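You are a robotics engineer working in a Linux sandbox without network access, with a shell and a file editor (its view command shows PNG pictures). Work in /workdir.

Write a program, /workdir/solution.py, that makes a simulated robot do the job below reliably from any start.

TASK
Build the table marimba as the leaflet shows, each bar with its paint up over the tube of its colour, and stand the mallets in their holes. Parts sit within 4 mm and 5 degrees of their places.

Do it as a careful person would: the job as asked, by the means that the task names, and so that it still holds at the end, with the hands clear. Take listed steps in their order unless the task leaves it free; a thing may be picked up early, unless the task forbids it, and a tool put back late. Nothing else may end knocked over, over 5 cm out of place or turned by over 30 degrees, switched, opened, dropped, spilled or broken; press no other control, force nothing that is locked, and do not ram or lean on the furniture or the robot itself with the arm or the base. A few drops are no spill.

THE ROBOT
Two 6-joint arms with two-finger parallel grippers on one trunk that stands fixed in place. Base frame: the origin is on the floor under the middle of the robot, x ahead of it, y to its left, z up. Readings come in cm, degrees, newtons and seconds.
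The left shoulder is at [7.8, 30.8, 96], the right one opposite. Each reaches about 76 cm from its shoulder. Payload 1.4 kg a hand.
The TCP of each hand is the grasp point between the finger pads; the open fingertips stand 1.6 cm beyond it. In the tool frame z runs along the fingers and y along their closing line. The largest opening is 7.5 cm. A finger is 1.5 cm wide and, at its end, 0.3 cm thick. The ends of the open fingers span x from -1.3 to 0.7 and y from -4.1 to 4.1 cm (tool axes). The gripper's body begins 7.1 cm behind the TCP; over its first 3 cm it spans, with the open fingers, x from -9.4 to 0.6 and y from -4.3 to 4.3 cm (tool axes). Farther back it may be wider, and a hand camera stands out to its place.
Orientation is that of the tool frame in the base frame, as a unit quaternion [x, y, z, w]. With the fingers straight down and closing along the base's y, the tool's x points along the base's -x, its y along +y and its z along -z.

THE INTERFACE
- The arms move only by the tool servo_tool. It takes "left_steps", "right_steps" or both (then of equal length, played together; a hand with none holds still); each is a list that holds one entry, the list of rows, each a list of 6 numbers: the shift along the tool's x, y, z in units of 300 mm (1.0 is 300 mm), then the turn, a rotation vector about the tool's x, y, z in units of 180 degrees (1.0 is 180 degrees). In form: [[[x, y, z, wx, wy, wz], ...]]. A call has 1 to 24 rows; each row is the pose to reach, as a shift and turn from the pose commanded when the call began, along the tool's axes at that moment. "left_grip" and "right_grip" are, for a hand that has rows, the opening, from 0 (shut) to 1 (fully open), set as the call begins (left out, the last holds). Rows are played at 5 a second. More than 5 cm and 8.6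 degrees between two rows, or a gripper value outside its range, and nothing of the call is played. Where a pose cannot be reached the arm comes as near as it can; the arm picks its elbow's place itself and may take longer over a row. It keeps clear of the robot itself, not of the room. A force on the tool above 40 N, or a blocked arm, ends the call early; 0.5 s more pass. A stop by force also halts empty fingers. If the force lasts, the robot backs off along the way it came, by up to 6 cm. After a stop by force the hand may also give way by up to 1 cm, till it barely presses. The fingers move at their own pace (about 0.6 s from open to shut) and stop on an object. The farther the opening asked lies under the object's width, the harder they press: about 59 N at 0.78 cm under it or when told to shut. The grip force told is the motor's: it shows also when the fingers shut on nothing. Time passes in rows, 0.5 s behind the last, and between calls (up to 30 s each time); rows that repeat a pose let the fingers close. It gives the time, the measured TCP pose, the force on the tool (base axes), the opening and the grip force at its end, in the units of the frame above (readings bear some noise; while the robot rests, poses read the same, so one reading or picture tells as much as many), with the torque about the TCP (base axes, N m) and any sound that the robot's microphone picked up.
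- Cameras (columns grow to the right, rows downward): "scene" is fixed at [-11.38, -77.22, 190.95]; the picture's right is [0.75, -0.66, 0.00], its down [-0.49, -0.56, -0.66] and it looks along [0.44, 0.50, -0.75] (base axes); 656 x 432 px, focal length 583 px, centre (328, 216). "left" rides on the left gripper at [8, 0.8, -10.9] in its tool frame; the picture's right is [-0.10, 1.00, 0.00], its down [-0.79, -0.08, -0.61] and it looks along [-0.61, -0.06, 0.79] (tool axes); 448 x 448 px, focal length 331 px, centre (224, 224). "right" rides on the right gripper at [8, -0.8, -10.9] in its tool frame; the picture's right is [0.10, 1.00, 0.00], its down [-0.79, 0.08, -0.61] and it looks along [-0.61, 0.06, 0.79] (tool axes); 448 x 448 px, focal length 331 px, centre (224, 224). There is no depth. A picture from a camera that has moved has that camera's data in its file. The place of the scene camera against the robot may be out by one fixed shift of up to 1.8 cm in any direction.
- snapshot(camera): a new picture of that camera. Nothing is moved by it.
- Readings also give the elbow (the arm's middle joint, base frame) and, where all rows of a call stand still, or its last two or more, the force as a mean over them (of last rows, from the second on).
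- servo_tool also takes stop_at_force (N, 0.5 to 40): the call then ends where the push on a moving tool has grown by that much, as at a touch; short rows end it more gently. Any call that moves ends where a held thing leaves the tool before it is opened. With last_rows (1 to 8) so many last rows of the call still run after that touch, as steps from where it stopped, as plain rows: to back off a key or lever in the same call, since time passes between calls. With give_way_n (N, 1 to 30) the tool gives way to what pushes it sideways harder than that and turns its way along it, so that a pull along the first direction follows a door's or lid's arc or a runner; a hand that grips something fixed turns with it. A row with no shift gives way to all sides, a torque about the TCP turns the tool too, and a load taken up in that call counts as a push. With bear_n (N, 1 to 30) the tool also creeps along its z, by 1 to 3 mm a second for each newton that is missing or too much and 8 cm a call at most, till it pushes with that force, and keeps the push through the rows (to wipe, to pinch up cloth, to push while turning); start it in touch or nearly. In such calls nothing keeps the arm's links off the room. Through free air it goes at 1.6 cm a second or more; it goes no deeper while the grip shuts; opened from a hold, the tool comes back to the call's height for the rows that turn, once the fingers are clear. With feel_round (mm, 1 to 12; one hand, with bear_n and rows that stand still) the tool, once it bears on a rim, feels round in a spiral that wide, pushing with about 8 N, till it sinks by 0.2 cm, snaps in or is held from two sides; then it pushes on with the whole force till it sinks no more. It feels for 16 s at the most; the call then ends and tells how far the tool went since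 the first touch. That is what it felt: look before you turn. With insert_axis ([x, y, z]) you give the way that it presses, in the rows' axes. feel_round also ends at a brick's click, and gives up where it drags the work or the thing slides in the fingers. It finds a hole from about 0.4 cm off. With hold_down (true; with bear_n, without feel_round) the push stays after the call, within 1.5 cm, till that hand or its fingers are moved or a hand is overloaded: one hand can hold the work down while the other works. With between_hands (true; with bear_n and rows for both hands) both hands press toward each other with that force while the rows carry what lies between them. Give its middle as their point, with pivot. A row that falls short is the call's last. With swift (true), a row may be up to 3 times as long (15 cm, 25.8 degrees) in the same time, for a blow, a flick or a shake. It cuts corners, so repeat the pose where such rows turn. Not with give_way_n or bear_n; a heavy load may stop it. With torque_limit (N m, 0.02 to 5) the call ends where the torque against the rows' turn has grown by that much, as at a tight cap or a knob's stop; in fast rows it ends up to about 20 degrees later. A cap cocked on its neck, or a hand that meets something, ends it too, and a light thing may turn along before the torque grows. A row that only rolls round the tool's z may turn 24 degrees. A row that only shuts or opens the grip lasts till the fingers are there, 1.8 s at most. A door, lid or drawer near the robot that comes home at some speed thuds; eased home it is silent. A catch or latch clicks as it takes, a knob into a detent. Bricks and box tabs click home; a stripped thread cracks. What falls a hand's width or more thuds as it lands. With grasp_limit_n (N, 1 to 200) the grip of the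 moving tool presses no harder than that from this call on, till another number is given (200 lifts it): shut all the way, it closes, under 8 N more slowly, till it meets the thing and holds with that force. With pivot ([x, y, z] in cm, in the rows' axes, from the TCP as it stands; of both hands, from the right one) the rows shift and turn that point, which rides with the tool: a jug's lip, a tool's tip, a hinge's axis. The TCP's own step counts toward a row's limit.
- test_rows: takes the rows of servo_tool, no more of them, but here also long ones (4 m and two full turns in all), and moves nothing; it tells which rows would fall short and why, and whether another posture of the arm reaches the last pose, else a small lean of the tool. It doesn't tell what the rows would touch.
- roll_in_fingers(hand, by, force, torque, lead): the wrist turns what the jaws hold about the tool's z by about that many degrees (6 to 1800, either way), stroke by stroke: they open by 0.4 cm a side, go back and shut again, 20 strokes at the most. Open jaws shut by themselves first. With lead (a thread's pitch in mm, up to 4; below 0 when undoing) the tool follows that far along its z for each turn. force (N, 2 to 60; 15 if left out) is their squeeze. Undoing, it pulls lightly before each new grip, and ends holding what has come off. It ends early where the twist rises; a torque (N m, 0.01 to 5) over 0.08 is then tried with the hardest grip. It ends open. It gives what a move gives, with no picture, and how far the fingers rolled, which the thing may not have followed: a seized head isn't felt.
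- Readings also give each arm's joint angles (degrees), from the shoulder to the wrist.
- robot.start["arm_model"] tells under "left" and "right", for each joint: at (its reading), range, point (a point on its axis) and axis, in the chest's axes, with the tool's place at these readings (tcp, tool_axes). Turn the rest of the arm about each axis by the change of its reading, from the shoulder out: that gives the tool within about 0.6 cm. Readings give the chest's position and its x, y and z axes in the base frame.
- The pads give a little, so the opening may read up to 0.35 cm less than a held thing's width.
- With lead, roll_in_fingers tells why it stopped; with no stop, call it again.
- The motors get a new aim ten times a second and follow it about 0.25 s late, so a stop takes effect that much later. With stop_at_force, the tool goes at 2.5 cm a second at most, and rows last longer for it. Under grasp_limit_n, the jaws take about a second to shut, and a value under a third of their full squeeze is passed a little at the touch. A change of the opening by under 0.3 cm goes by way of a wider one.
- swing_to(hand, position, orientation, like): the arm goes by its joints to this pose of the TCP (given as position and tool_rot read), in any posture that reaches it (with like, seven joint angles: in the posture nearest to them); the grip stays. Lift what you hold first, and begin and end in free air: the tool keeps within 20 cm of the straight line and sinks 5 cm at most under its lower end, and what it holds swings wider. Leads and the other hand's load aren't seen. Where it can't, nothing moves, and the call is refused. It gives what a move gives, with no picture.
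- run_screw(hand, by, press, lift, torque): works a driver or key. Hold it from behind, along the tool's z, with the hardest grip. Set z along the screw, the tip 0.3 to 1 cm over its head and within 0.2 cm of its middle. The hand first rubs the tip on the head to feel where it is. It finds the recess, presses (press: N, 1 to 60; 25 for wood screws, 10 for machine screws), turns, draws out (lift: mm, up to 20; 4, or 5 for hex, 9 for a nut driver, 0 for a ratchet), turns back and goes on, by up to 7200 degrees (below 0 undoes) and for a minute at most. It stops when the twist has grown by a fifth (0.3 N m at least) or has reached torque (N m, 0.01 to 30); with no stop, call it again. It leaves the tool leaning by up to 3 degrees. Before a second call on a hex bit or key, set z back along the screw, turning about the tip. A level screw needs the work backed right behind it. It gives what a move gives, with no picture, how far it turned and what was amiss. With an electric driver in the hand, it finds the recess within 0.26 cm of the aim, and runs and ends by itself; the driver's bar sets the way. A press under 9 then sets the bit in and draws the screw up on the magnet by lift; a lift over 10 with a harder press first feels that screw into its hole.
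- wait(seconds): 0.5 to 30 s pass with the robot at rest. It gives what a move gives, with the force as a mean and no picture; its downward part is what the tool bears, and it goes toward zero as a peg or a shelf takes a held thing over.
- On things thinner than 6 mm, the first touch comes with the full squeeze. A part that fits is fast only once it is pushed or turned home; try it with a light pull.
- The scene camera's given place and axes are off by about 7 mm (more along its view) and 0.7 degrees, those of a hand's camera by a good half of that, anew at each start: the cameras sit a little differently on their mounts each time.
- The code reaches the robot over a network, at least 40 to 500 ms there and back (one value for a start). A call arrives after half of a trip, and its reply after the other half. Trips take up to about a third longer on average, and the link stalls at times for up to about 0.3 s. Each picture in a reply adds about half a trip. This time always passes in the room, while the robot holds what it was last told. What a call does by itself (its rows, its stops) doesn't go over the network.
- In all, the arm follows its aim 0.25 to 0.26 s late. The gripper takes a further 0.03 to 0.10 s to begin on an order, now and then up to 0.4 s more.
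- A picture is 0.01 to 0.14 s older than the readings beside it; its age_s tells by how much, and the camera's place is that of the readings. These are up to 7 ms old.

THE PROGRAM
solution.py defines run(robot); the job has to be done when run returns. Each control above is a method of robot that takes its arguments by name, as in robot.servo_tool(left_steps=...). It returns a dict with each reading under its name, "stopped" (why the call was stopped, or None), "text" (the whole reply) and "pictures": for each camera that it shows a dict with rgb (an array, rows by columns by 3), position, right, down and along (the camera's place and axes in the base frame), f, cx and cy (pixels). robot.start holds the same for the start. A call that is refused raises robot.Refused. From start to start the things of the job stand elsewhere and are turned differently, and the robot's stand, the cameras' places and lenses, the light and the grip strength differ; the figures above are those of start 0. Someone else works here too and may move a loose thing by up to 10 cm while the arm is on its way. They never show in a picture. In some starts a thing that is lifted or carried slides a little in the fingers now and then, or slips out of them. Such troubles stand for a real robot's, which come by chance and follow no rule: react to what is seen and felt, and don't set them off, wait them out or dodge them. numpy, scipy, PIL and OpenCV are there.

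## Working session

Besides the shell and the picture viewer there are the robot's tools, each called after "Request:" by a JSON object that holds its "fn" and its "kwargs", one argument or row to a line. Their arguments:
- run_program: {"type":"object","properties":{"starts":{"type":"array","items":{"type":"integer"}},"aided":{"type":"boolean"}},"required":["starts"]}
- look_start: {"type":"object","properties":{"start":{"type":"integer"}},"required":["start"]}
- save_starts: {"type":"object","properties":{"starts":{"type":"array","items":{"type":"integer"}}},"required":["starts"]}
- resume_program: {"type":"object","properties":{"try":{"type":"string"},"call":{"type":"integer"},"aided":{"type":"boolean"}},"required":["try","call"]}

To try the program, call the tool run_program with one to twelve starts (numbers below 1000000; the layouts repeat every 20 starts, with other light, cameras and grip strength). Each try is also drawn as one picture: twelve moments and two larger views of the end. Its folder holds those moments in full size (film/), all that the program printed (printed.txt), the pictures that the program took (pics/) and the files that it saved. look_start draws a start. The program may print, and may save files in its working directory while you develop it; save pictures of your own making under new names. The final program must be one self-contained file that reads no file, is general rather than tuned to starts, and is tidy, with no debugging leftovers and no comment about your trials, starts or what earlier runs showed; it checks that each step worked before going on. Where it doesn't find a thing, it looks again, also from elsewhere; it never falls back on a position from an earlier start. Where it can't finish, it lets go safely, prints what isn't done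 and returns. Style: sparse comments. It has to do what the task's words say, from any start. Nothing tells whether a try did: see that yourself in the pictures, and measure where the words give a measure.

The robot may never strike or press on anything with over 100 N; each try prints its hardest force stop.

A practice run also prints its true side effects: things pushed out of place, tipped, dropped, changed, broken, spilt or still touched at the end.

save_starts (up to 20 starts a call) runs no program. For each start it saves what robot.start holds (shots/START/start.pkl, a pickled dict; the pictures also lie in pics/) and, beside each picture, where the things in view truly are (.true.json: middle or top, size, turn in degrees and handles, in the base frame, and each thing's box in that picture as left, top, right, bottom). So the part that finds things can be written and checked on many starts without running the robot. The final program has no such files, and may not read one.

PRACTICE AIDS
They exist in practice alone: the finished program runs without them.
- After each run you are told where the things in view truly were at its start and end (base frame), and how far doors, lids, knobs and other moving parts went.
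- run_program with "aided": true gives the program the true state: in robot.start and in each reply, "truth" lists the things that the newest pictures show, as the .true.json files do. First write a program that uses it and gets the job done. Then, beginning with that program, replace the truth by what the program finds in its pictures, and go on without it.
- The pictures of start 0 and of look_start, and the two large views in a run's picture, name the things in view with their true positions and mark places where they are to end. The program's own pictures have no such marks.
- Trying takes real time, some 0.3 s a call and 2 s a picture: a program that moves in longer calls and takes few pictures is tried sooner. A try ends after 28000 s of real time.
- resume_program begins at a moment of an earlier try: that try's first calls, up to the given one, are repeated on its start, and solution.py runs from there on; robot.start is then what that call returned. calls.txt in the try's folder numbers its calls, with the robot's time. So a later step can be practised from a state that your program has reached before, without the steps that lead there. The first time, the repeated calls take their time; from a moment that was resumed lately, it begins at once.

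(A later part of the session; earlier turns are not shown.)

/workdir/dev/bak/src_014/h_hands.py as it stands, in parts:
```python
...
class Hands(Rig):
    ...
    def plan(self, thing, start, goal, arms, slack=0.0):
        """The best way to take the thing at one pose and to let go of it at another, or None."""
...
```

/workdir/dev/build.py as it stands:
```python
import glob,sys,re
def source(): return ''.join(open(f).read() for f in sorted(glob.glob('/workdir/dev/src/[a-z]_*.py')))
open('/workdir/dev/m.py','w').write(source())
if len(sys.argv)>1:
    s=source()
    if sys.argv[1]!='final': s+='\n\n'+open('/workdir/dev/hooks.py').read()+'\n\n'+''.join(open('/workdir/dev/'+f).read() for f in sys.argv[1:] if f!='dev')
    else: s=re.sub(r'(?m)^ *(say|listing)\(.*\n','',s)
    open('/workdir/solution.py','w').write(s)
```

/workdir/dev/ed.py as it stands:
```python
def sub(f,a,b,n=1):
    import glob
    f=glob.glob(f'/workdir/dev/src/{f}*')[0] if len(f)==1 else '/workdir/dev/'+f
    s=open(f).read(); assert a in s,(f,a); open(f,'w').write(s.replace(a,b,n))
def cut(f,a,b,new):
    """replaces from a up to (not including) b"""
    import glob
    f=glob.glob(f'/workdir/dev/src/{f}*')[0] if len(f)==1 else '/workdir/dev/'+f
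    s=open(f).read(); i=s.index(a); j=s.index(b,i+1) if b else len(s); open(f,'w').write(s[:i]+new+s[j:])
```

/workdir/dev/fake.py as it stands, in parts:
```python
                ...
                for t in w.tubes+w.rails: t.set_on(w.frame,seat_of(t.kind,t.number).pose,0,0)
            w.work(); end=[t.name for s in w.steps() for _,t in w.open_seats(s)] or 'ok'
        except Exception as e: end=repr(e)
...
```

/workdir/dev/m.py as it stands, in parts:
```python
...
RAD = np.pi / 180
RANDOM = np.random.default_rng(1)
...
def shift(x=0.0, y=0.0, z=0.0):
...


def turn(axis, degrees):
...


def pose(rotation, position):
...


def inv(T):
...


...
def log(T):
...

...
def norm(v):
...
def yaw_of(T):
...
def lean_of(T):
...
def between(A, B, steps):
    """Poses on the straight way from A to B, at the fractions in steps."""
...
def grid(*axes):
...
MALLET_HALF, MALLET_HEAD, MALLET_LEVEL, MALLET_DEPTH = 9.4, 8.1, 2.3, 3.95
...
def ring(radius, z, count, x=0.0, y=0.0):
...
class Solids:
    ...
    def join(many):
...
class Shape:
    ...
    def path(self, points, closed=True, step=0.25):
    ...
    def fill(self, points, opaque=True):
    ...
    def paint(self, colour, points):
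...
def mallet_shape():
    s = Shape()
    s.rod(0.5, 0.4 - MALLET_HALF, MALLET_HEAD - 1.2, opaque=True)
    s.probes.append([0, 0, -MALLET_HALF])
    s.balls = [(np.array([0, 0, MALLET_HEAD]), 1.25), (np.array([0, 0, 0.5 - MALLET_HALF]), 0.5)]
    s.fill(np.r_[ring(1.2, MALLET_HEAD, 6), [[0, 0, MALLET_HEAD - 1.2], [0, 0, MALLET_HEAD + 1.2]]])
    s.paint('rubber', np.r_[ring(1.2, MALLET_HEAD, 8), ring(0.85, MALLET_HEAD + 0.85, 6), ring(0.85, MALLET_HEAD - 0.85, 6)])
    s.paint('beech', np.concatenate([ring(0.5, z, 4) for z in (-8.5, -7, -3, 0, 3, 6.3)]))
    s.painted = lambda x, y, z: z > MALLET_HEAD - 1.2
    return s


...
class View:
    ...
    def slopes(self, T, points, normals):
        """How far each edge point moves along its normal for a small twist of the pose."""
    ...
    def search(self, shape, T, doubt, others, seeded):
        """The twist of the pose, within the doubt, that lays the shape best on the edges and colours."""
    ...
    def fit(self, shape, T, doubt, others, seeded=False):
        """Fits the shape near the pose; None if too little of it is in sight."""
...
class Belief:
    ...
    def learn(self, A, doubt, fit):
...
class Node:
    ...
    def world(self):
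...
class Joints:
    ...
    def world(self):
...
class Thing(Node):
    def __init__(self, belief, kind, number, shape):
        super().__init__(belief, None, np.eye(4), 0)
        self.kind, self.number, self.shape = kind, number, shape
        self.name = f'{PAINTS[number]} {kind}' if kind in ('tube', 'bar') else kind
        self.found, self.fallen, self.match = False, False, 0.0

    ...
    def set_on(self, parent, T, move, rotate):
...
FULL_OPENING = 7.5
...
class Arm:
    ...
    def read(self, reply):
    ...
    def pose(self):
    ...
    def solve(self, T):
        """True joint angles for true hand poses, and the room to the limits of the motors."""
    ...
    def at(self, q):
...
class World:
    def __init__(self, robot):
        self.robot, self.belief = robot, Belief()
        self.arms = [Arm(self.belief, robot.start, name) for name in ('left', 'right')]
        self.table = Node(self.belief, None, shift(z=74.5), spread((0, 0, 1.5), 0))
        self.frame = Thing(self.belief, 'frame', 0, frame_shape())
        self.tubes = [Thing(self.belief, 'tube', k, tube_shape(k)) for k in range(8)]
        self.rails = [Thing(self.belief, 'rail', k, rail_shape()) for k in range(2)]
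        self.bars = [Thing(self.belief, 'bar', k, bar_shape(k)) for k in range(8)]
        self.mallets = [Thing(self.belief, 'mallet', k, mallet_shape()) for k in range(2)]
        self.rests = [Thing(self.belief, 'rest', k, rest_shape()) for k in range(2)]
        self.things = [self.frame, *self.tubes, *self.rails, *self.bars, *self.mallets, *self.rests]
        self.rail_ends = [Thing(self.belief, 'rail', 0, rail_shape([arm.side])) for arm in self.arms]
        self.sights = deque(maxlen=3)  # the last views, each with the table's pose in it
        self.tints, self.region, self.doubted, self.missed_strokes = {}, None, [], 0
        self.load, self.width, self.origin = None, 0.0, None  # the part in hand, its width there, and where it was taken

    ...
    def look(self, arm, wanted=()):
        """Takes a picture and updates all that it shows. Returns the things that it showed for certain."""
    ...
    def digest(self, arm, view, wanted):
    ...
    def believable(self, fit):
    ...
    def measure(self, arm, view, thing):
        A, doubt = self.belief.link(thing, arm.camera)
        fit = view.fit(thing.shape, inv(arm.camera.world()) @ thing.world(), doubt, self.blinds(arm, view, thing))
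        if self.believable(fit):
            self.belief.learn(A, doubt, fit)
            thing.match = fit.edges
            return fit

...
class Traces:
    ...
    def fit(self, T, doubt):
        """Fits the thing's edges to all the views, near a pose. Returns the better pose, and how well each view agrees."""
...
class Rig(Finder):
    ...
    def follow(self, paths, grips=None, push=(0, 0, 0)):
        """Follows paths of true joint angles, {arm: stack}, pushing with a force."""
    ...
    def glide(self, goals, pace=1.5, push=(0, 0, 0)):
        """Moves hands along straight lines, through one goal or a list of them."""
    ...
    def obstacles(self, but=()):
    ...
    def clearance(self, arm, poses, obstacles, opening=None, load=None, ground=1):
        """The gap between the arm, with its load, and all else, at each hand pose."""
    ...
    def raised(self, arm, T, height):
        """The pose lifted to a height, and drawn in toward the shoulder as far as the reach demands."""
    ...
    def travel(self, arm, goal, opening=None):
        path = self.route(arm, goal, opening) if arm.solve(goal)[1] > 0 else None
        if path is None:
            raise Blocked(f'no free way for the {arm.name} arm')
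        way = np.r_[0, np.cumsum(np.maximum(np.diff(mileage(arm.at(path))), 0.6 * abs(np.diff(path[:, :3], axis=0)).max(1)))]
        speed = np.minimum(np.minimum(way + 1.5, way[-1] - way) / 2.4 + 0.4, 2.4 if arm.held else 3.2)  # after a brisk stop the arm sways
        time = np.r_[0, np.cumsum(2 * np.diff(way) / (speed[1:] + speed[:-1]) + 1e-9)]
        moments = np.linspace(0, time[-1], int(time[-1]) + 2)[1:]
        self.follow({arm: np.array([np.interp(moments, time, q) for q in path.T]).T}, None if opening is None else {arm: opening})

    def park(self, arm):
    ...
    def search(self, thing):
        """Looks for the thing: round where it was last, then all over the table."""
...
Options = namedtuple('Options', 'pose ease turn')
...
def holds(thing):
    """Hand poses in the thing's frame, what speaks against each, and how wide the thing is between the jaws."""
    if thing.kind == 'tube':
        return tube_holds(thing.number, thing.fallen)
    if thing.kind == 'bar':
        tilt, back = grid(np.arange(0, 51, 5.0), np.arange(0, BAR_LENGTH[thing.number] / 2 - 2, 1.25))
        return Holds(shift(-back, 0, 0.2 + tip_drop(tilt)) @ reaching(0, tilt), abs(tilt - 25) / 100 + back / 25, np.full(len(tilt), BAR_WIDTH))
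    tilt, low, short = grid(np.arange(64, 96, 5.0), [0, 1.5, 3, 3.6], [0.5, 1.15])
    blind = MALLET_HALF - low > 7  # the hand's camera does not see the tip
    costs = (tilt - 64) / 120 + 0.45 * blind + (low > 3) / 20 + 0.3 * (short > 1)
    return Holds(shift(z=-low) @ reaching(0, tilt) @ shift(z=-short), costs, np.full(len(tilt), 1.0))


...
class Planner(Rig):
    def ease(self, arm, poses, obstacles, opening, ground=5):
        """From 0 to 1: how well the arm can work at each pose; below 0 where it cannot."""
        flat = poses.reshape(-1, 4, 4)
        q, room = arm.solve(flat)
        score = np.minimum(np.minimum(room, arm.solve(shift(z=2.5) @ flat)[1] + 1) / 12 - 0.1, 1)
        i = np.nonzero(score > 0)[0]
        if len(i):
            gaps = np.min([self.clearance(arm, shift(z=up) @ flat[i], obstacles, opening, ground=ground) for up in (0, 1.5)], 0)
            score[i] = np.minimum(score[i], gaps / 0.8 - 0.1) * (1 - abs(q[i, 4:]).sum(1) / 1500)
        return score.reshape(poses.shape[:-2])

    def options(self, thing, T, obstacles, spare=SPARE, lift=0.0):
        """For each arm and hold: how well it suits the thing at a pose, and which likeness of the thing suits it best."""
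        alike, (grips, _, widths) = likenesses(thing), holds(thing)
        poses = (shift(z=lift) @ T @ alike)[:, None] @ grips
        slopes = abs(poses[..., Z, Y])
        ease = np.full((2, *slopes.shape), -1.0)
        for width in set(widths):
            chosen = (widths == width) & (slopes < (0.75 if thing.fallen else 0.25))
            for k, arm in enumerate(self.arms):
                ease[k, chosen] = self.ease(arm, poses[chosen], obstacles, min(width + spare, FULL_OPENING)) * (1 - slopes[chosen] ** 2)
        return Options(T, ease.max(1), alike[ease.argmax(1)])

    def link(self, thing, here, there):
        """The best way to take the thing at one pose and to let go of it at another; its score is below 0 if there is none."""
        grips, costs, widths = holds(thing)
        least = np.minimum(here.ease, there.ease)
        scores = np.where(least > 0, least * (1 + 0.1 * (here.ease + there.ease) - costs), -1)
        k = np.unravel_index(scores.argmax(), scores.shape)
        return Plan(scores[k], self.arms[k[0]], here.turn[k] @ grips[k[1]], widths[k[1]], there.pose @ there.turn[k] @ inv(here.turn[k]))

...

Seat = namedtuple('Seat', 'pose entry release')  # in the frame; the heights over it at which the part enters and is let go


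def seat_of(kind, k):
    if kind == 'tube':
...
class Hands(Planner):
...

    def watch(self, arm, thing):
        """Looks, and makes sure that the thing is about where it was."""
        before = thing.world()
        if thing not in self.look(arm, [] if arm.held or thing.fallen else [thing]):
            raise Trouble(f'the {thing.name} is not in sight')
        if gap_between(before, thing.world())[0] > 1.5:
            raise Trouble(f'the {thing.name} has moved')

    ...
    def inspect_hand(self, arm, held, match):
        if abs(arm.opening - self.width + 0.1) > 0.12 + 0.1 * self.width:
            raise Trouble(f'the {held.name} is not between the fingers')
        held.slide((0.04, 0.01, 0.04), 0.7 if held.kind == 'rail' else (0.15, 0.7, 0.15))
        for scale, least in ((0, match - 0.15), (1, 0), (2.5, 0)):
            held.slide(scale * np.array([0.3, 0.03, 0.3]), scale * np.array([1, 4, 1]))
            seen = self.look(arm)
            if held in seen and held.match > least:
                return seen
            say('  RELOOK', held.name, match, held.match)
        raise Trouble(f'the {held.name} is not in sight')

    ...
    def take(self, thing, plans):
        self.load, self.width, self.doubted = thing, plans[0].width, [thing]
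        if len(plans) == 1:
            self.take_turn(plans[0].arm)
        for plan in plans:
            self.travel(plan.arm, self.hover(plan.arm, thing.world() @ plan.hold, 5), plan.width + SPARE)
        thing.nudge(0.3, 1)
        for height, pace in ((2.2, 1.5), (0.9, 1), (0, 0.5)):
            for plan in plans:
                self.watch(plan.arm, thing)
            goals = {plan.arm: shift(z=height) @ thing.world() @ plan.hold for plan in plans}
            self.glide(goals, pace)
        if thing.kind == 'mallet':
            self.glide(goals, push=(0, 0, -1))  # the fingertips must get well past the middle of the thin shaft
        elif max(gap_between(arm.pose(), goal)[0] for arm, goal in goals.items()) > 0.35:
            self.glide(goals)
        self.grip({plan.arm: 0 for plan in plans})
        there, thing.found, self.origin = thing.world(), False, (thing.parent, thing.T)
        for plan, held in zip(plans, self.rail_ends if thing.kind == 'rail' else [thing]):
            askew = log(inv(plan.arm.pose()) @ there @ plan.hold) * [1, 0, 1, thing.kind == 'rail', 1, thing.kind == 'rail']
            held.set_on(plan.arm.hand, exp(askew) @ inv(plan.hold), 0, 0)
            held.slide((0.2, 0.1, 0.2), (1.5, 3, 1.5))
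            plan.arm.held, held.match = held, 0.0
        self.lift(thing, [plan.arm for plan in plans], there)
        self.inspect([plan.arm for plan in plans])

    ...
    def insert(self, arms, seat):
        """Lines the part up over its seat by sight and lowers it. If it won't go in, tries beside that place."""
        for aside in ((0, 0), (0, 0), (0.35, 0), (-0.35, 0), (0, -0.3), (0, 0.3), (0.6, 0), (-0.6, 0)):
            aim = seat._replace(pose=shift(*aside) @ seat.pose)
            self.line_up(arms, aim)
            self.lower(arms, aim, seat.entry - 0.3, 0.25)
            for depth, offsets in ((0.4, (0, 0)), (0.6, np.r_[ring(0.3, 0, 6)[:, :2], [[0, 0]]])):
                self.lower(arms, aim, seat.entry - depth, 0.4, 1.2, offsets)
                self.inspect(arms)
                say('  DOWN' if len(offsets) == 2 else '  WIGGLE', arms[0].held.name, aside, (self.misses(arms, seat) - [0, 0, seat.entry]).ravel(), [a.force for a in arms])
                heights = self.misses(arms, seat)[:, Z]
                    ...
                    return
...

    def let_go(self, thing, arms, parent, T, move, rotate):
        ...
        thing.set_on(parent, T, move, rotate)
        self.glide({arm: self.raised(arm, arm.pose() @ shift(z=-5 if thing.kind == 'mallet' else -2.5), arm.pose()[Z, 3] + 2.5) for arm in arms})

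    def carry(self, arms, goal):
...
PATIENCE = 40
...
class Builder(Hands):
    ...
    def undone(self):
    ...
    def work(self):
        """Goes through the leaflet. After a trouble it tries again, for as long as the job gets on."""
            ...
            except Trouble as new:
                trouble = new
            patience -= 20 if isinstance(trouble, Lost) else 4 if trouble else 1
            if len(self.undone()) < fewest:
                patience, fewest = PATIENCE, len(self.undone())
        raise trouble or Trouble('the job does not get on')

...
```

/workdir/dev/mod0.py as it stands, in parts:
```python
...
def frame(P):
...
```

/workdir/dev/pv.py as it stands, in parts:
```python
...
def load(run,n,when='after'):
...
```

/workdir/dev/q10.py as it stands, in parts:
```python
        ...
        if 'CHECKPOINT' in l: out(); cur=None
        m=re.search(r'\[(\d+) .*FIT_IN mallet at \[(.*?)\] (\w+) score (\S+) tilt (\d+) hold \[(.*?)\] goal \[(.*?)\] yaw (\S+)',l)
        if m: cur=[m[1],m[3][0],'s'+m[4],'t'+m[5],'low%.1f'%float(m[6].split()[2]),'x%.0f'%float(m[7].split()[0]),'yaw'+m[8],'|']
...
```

```bash
cd /workdir/dev; cat > e_.py <<'EOF'
from ed import *
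# mallet head: a rounder hull
sub('b', """    s.fill(np.r_[ring(1.2, MALLET_HEAD, 6), [[0, 0, MALLET_HEAD - 1.2], [0, 0, MALLET_HEAD + 1.2]]])
    s.paint('rubber', np.r_[ring(1.2, MALLET_HEAD, 8), ring(0.85, MALLET_HEAD + 0.85, 6), ring(0.85, MALLET_HEAD - 0.85, 6)])
""", """    s.fill(np.array([p for a in (0.55, -0.55) for b in (1.1, -1.1) for p in itertools.permutations((0, a, b))]) + [0, 0, MALLET_HEAD])
    s.paint('rubber', np.r_[ring(1.2, MALLET_HEAD, 8), ring(0.85, MALLET_HEAD + 0.85, 6), ring(0.85, MALLET_HEAD - 0.85, 6)])
""")
# hidden things
sub('d', "self.found, self.fallen, self.match = False, False, 0.0", "self.found, self.fallen, self.hidden, self.match = False, False, False, 0.0")
sub('f', """        if self.believable(fit):
            self.belief.learn(A, doubt, fit)
            thing.match""", """        thing.hidden = not fit or fit.length < 22
        if self.believable(fit):
            self.belief.learn(A, doubt, fit)
            thing.match""")
sub('h', "if held in seen and held.match > least:", "if held.hidden or held in seen and held.match > least:")
# the last look before a grip
sub('h', """    def watch(self, arm, thing):
        \"\"\"Looks, and makes sure that the thing is about where it was.\"\"\"
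        before = thing.world()
        if thing not in self.look(arm, [] if arm.held or thing.fallen else [thing]):
""", """    def watch(self, arm, thing, must_see=True):
        \"\"\"Looks, and makes sure that the thing is about where it was.\"\"\"
        before = thing.world()
        if thing not in self.look(arm, [] if arm.held or thing.fallen else [thing]) and must_see:
""")
sub('h', """                self.watch(plan.arm, thing)
            goals""", """                self.watch(plan.arm, thing, must_see=height > 0)
            goals""")
# holds on a mallet
sub('h', """    tilt, low, short = grid(np.arange(64, 96, 5.0), [0, 1.5, 3, 3.6], [0.5, 1.15])
    blind = MALLET_HALF - low > 7  # the hand's camera does not see the tip
    costs = (tilt - 64) / 120 + 0.45 * blind + (low > 3) / 20 + 0.3 * (short > 1)
""", """    tilt, low, short = grid(np.arange(64, 96, 5.0), [2.4, 3, 3.6], [0.5, 1.15])  # low enough for the camera to see the tip
    costs = (tilt - 64) / 120 + abs(low - 3) / 12 + 0.3 * (short > 1)
""")
sub('h', """    def ease(self, arm, poses, obstacles, opening, ground=5):
        \"\"\"From 0 to 1: how well the arm can work at each pose; below 0 where it cannot.\"\"\"
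""", """    def ease(self, arm, poses, obstacles, opening, ground=5, back=0.0):
        \"\"\"From 0 to 1: how well the arm can work at each pose, and leave it up and back; below 0 where it cannot.\"\"\"
""")
sub('h', "arm.solve(shift(z=2.5) @ flat)[1] + 1)", "arm.solve(shift(z=2.5) @ flat @ shift(z=-back))[1] + 1)")
sub('h', """        ease = np.full((2, *slopes.shape), -1.0)
""", """        ease, back = np.full((2, *slopes.shape), -1.0), 3 * (thing.kind == 'mallet' and lean_of(T) < 45)
""")
sub('h', """                ease[k, chosen] = self.ease(arm, poses[chosen], obstacles, min(width + spare, FULL_OPENING)) * (1 - slopes[chosen] ** 2)
        return Options(T, ease.max(1), alike[ease.argmax(1)])
""", """                ease[k, chosen] = self.ease(arm, poses[chosen], obstacles, min(width + spare, FULL_OPENING), back=back)
        ease *= 1 - slopes.clip(0, 0.75) ** 2
        return Options(T, ease.max(1), alike[ease.argmax(1)])
""")
# variety after setbacks
sub('h', """        scores = np.where(least > 0, least * (1 + 0.1 * (here.ease + there.ease) - costs), -1)
""", """        luck = RANDOM.uniform(0.4 if self.setbacks > 1 else 1, 1, least.shape)  # so that a plan that fails is not made again and again
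        scores = np.where(least > 0, luck * least * (1 + 0.1 * (here.ease + there.ease) - costs), -1)
""")
sub('f', "self.tints, self.region, self.doubted, self.missed_strokes = {}, None, [], 0", "self.tints, self.region, self.doubted, self.missed_strokes, self.setbacks = {}, None, [], 0, 0")
sub('i', """                trouble = new
""", """                trouble, self.setbacks = new, self.setbacks + 1
""")
sub('i', "patience, fewest = PATIENCE, len(self.undone())", "patience, fewest, self.setbacks = PATIENCE, len(self.undone()), 0")
# seeking the seat
sub('h', """        for aside in ((0, 0), (0, 0), (0.35, 0), (-0.35, 0), (0, -0.3), (0, 0.3), (0.6, 0), (-0.6, 0)):
            aim = seat._replace(pose=shift(*aside) @ seat.pose)
""", """        heading = turn(Z, yaw_of(inv(self.frame.world()) @ arms[0].camera.world() @ turn(Y, -90)))[:2, :2]
        short = [0.18 * (arms[0].held.kind == 'mallet'), 0]  # a pressed tip creeps away from the hand
        for aside in (ASIDES - short) @ heading.T:
            aim = seat._replace(pose=shift(*aside) @ seat.pose)
""")
sub('h', """is let go

""", """is let go
ASIDES = np.array([(0, 0), (-0.15, 0), (0.25, 0), (-0.35, 0), (0, -0.25), (0, 0.25), (0.5, 0), (-0.6, 0)])  # along the view, and across it

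""")
sub('h', "arms[0].held.name, aside,", "arms[0].held.name, tuple(aside.round(2).tolist()),")
# retreat
sub('h', """        self.glide({arm: self.raised(arm, arm.pose() @ shift(z=-5 if thing.kind == 'mallet' else -2.5), arm.pose()[Z, 3] + 2.5) for arm in arms})
""", """        self.glide({arm: self.retreat(arm, thing) for arm in arms})

    def retreat(self, arm, thing):
        \"\"\"Where the opened hand goes: back along its fingers and up. From a mallet it may swing aside to stay in reach.\"\"\"
        if thing.kind != 'mallet':
            return self.raised(arm, arm.pose() @ shift(z=-2.5), arm.pose()[Z, 3] + 2.5)
        way, swing = grid([5, 3], [0, -10, 10, -20, 20])
        poses = shift(z=2.5) @ arm.pose() @ shift(z=-way)
        poses[:, :3, :3] = turn(Z, swing)[:, :3, :3] @ poses[:, :3, :3]
        return poses[self.ease(arm, poses, self.obstacles([thing]), arm.opening).clip(None, 0.15).argmax()]
""")
# the fingers move only in the clear
sub('g', """        self.follow({arm: np.array([np.interp(moments, time, q) for q in path.T]).T}, None if opening is None else {arm: opening})
""", """        path = np.array([np.interp(moments, time, q) for q in path.T]).T
        if opening is None:
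            return self.follow({arm: path})
        clear = (self.clearance(arm, arm.at(path), self.obstacles(), opening) > 0.8).argmax()
        if clear:  # the fingers stay as they are while something is between them
            self.follow({arm: path[:clear + 1]})
        self.follow({arm: path[clear:]}, {arm: opening})
""")
EOF
python e_.py; python build.py; cat > q12.py <<'EOF'
exec(open('/workdir/dev/pv.py').read().split("if __name__")[0])
import re
for run,call in (('032_start137',826),('032_start134',758),('032_start131',995),('032_start128',732)):
    n=[int(re.search(r'PIC (\d+)',l)[1]) for l in open(f'/workdir/runs/{run}/log.txt') if 'PIC' in l and int(l[1:].split()[0])<=call][-1]
    w,a,v,d=load(run,n); T=shift(z=-3)@a.pose(); a.joints.q=a.solve(T)[0]-a.joints.offset; a.opening=2.3; m=a.held; a.held=None
    print('heading',yaw_of(inv(w.frame.world())@a.camera.world()@turn(Y,-90)), np.arctan2(T[1,2],T[0,2])/RAD-yaw_of(w.frame.world()))
    G=w.retreat(a,m); print(run,log(inv(a.pose())@G),a.solve(between(a.pose(),G,np.linspace(0,1,6)))[1].round(1))
EOF
python q12.py
```

```text
heading 74.69023273218313 70.18484156585737
032_start137 [-2.48  0.02 -4.68  9.92 -0.07 -1.27] [2.2 8.  8.4 8.5 8.8 9.2]
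heading -65.90868106407389 -60.044195417581584
032_start134 [-2.47  0.04 -2.59 -9.87  0.17  1.62] [3.  3.2 3.3 3.4 3.5 3.6]
heading 82.9250124328222 80.06577611323844
032_start131 [-2.36  0.04 -5.83 -0.    0.   -0.  ] [19.4 19.  18.6 18.2 18.  17.7]
heading 6.849668515863474 10.083268808673562
032_start128 [-2.29 -0.01 -5.99 -0.    0.   -0.  ] [27.4 28.8 29.9 30.9 31.6 32.2]
```

```bash
cd /workdir/dev; export OMP_NUM_THREADS=1 OPENBLAS_NUM_THREADS=1; cat > q13.py <<'EOF'
exec(open('/workdir/dev/pv.py').read().split("if __name__")[0])
import re,os
def say(*a): pass
tot=[0,0,0,0]
for run in sorted(os.path.basename(f) for f in glob.glob('/workdir/runs/032_*')):
    out=[]
    for l in open(f'/workdir/runs/{run}/log.txt'):
        if 'PIC' in l and '?+mallet' in l:
            n=int(re.search(r'PIC (\d+)',l)[1])
            w0,_,_,d=load(run,n); w,a,v,d=load(run,n,'before')
            want=[w.things[i] for i in d['wanted'] if w.things[i].kind=='mallet']
            if any(t.fallen for t in want): continue
            seen=w.digest(a,v,want); old=[w0.things[i] for i in d['seen'] if i<len(w0.things) and w0.things[i].kind=='mallet']; new=[t for t in seen if t.kind=='mallet']
            out.append(f"{n}:{len(old)}/{len(new)}:"+','.join('%.1f'%min([norm(t.world()[:3,3]-o.world()[:3,3]) for o in old] or [9]) for t in new))
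    print(run,*out)
EOF
(python fake.py 17 14 4 16 18 > f1.txt 2>&1 &) ; python q13.py
```

```text
032_start128 4:1/1:0.1 8:2/2:0.0,0.0
032_start131 4:1/1:0.2 9:1/1:0.0
032_start132 4:1/1:0.2 8:2/2:0.0,0.0
032_start134 4:1/1:0.2 9:1/1:0.0
032_start136 4:1/1:0.1 8:2/2:0.0,0.0
032_start137 4:1/1:0.2 16:2/2:0.0,0.0
032_start138 4:1/1:0.1 8:2/2:0.0,0.0
032_start139 4:1/1:0.1 8:2/2:0.0,0.0
032_start145 8:1/1:0.0 22:2/2:0.0,0.0
032_start147 4:1/1:0.1 8:2/2:0.0,0.0
032_start150 5:1/1:0.0 8:2/2:0.2,0.2
032_start155 5:1/1:0.0 16:1/1:0.0
```

```bash
cd /workdir/dev; pkill -f fake.py; export OMP_NUM_THREADS=1 OPENBLAS_NUM_THREADS=1; python - <<'EOF'
s=open('fake.py').read()
s=s.replace("            w.work(); end=","            if '-m' in sys.argv:\n                for t in w.bars: t.set_on(w.frame,seat_of(t.kind,t.number).pose,0,0)\n            w.work(); end=")
open('fake.py','w').write(s)
EOF
(python fake.py -m -v 0 1 2 3 4 5 6 7 8 9 > f1.txt 2>&1 &); python fake.py -m -v 10 11 12 13 14 15 16 17 18 19 > f2.txt 2>&1; while pgrep -f fake.py >/dev/null; do sleep 2; done; cat f1.txt f2.txt | sed 's/FIT_IN mallet at/+/; s/SET_DOWN mallet at/>/' | cut -c1-125
```

```text
+ [38.4 13.9 76.6] left score 0.82 tilt 64 hold [-1.03 0. -2.5 ] goal [66.43 19.05 90.93] yaw -9
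> [ 37.8 -10.4 76.6] yaw -95 left score 0.55 tilt 89 hold [-1.13 -0.2 -2.98] goal [44. -2. 75.19] yaw -106
+ [44. -2. 75.19] right score 0.61 tilt 89 hold [-1.13 -0.2 -2.38] goal [ 60.17 -20.45 90.93] yaw 41
0 18s ok +mal.8 >mal.5 +mal.6
+ [ 37.5 -11.9 76.6] right score 0.81 tilt 64 hold [-1.03 0. -2.5 ] goal [ 65.29 -21.09 90.93] yaw 6
+ [39. 10.3 76.6] left score 0.59 tilt 64 hold [-0.45 0. -2.18] goal [61.11 18.69 90.93] yaw -14
1 14s ok +mal.8 +mal.5
+ [ 36.5 -15. 76.6] right score 0.81 tilt 64 hold [-1.03 0. -2.5 ] goal [ 63.7 -18.85 90.93] yaw 14
> [38.2 11.9 76.6] yaw 97 right score 0.55 tilt 94 hold [-1.13 0.2 -3.08] goal [42. 4. 75.19] yaw 136
+ [42. 4. 75.19] left score 0.63 tilt 84 hold [-1.13 0.2 -3.48] goal [60.9 21.05 90.93] yaw -36
2 17s ok +mal.8 >mal.5 +mal.6
+ [38.2 10.2 76.6] left score 0.81 tilt 64 hold [-1.03 0. -2.5 ] goal [66.27 20.5 90.93] yaw -10
+ [ 38.7 -13.1 76.6] right score 0.71 tilt 64 hold [-0.45 0. -2.18] goal [ 59.33 -18.9 90.93] yaw 10
3 14s ok +mal.8 +mal.7
+ [36.9 -6.6 76.6] left score 0.84 tilt 89 hold [-0.5 0. -2.99] goal [61.87 23.95 90.93] yaw -55
+ [37.5 14.7 76.6] right score 0.42 tilt 94 hold [-0.49 0.09 -3.03] goal [ 65.33 -15.9 90.93] yaw 85
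4 11s ok +mal.8 +mal.4
+ [37.6 19. 76.6] left score 0.82 tilt 64 hold [-1.03 0. -2.5 ] goal [64.6 26.35 90.93] yaw -4
+ [36.2 -3.9 76.6] left score 0.52 tilt 74 hold [-1.09 -0.19 -2.08] goal [ 61.8 -13.55 90.93] yaw -14
5 16s ok +mal.8 +mal.5
+ [ 37.8 -13.7 76.6] right score 0.82 tilt 64 hold [-1.03 0. -2.5 ] goal [ 62.55 -22.07 90.93] yaw 3
+ [38.6 11.7 76.6] left score 0.79 tilt 64 hold [-0.45 0. -2.78] goal [60.45 17.87 90.93] yaw -17
6 13s ok +mal.8 +mal.7
+ [ 40.3 -13.9 76.6] right score 0.82 tilt 64 hold [-1.03 0. -2.5 ] goal [ 61.22 -20.31 90.93] yaw 12
+ [38.9 8.6 76.6] left score 0.75 tilt 64 hold [-0.45 0. -2.18] goal [66.78 19.31 90.93] yaw -8
7 14s ok +mal.8 +mal.7
+ [33.8 24.9 76.6] left score 0.82 tilt 64 hold [-1.03 0. -2.5 ] goal [58.5 31.89 90.93] yaw -2
+ [34.1 1.4 76.6] left score 0.82 tilt 69 hold [-0.47 0. -2.82] goal [57.1 -8.09 90.93] yaw 8
8 14s ok +mal.8 +mal.8
+ [ 37.2 -17.6 76.6] right score 0.82 tilt 64 hold [-1.03 0. -2.5 ] goal [ 62.35 -19.67 90.93] yaw 7
+ [38.1 16. 76.6] left score 0.80 tilt 64 hold [-1.03 0. -2.5 ] goal [64.45 20.27 90.93] yaw -13
9 14s ok +mal.8 +mal.8
+ [38.7 20.7 76.6] left score 0.82 tilt 64 hold [-1.03 0. -2.5 ] goal [64.98 28.21 90.93] yaw -8
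+ [37.2 -7. 76.6] left score 0.79 tilt 89 hold [-0.5 0. -2.39] goal [ 59.42 -11.41 90.93] yaw 12
10 14s ok +mal.8 +mal.7
+ [37.8 17.4 76.6] left score 0.82 tilt 64 hold [-1.03 0. -2.5 ] goal [64.36 18.11 90.93] yaw -7
+ [ 36.9 -11. 76.6] right score 0.60 tilt 64 hold [-0.45 0. -2.18] goal [ 59.56 -21.61 90.93] yaw 13
11 14s ok +mal.8 +mal.6
+ [39.2 11.5 76.6] left score 0.79 tilt 64 hold [-0.45 0. -2.78] goal [65.74 16.25 90.93] yaw -17
+ [ 39.4 -11.6 76.6] right score 0.79 tilt 64 hold [-0.45 0. -2.78] goal [ 60.86 -23.45 90.93] yaw 3
12 14s ok +mal.7 +mal.7
+ [ 37.9 -13.5 76.6] right score 0.81 tilt 64 hold [-1.03 0. -2.5 ] goal [ 67.16 -21.19 90.93] yaw 11
+ [38.5 16.8 76.6] left score 0.82 tilt 64 hold [-1.03 0. -2.5 ] goal [59.25 18.03 90.93] yaw -9
13 14s ok +mal.8 +mal.8
+ [37.1 -5.6 76.6] left score 0.84 tilt 89 hold [-0.5 0. -2.99] goal [64.43 18.66 90.93] yaw -65
> [37.6 15.7 76.6] yaw 91 left score 0.36 tilt 79 hold [-1.11 -0.2 -3.38] goal [44. 4. 75.19] yaw -1
> [44. 4. 75.19] yaw -1 right score 0.56 tilt 94 hold [-1.13 -0.2 -3.08] goal [42. 2. 75.19] yaw 14
+ [42. 2. 75.19] right score 0.66 tilt 84 hold [-1.13 -0.2 -2.28] goal [ 61.16 -21.21 90.93] yaw 5
14 21s ok +mal.8 >mal.3 >mal.5 +mal.6
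+ [ 38.4 -17.7 76.6] right score 0.82 tilt 64 hold [-1.03 0. -2.5 ] goal [ 68.14 -19.72 90.93] yaw 5
+ [38. 12.4 76.6] left score 0.78 tilt 64 hold [-0.45 0. -2.78] goal [64.66 20.12 90.93] yaw -5
15 14s ok +mal.8 +mal.7
+ [38.4 10.6 76.6] right score 0.49 tilt 89 hold [-1.13 0.2 -2.38] goal [ 61.75 -20.77 90.93] yaw 33
+ [ 38.7 -12.5 76.6] left score 0.46 tilt 89 hold [-0.49 -0.09 -3.59] goal [59.65 19.17 90.93] yaw -67
16 16s ok +mal.4 +mal.4
+ [37.2 -7.1 76.6] left score 0.84 tilt 89 hold [-0.5 0. -2.99] goal [60.96 21.65 90.93] yaw -53
+ [38. 13.7 76.6] right score 0.40 tilt 94 hold [-0.49 0.09 -2.43] goal [ 65.84 -18.05 90.93] yaw 37
17 12s ok +mal.8 +mal.4
+ [39.1 9. 76.6] right score 0.59 tilt 89 hold [-1.13 0.2 -2.38] goal [ 63.6 -22.95 90.93] yaw 34
+ [ 38.8 -13.9 76.6] left score 0.43 tilt 94 hold [-0.49 -0.09 -3.03] goal [60.8 16.95 90.93] yaw -76
18 14s ok +mal.5 +mal.4
+ [37.3 14.6 76.6] left score 0.82 tilt 64 hold [-1.03 0. -2.5 ] goal [59.46 20.72 90.93] yaw -5
+ [38.6 -9.4 76.6] right score 0.82 tilt 64 hold [-1.03 0. -2.5 ] goal [ 62.94 -19.12 90.93] yaw 15
19 14s ok +mal.8 +mal.8
```

```bash
cd /workdir/dev; ls; wc -l src/*.py; nproc; ls ../runs | tail -20
```

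```text
an7.py
an9.py
arm1.py
ba.py
bak
base0.py
base1.py
build.py
cal.py
crop.py
crop2.py
cs.py
cs2.py
cs3.py
dr.py
e1.py
e2.py
e3.py
e_.py
ed.py
f1.txt
f2.txt
fake.py
fit0.py
fk2.py
fs0.py
fs1.py
fs2.py
fs3.py
fs4.py
ft.py
grid.py
hooks.py
kin.py
lay.py
lg.sh
m.py
mod0.py
mont.py
mv.py
off.py
par.json
pv.py
q0.py
q1.py
q10.py
q11.py
q12.py
q13.py
q2.py
q3.py
q4.py
q5.py
q6.py
q7.py
q8.py
q9.py
r1.py
r2.py
r3.py
r4.py
r5.py
r6.py
res.sh
show.py
sm.py
src
t1.py
t2.py
t3.py
t4.py
t5.py
t6.py
t7.py
t_c.py
t_c2.py
t_e.py
t_fing.py
t_fing2.py
t_geo.py
t_m.py
t_m2.py
t_m3.py
t_n.py
t_p.py
t_q.py
t_s.py
t_w.py
t_z.py
top.py
unused.py
v1.py
vis0.py
x1.py
x2.py
x3.py
x4.py
x5.py
x6.py
x_dr.py
x_drop.py
x_exp.py
x_m1.py
x_now.py
x_res.py
x_slip.py
zoom.py
   134 src/a_geo.py
   257 src/b_shapes.py
   161 src/c_view.py
   115 src/d_belief.py
   103 src/e_arm.py
   287 src/f_world.py
   265 src/g_motion.py
   324 src/h_hands.py
   305 src/i_job.py
  1951 total
2
028_start127
028_start129
028_start130
028_start133
028_start135
029_start135
030_start135
031_start135
032_start128
032_start131
032_start132
032_start134
032_start136
032_start137
032_start138
032_start139
032_start145
032_start147
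032_start150
032_start155
```

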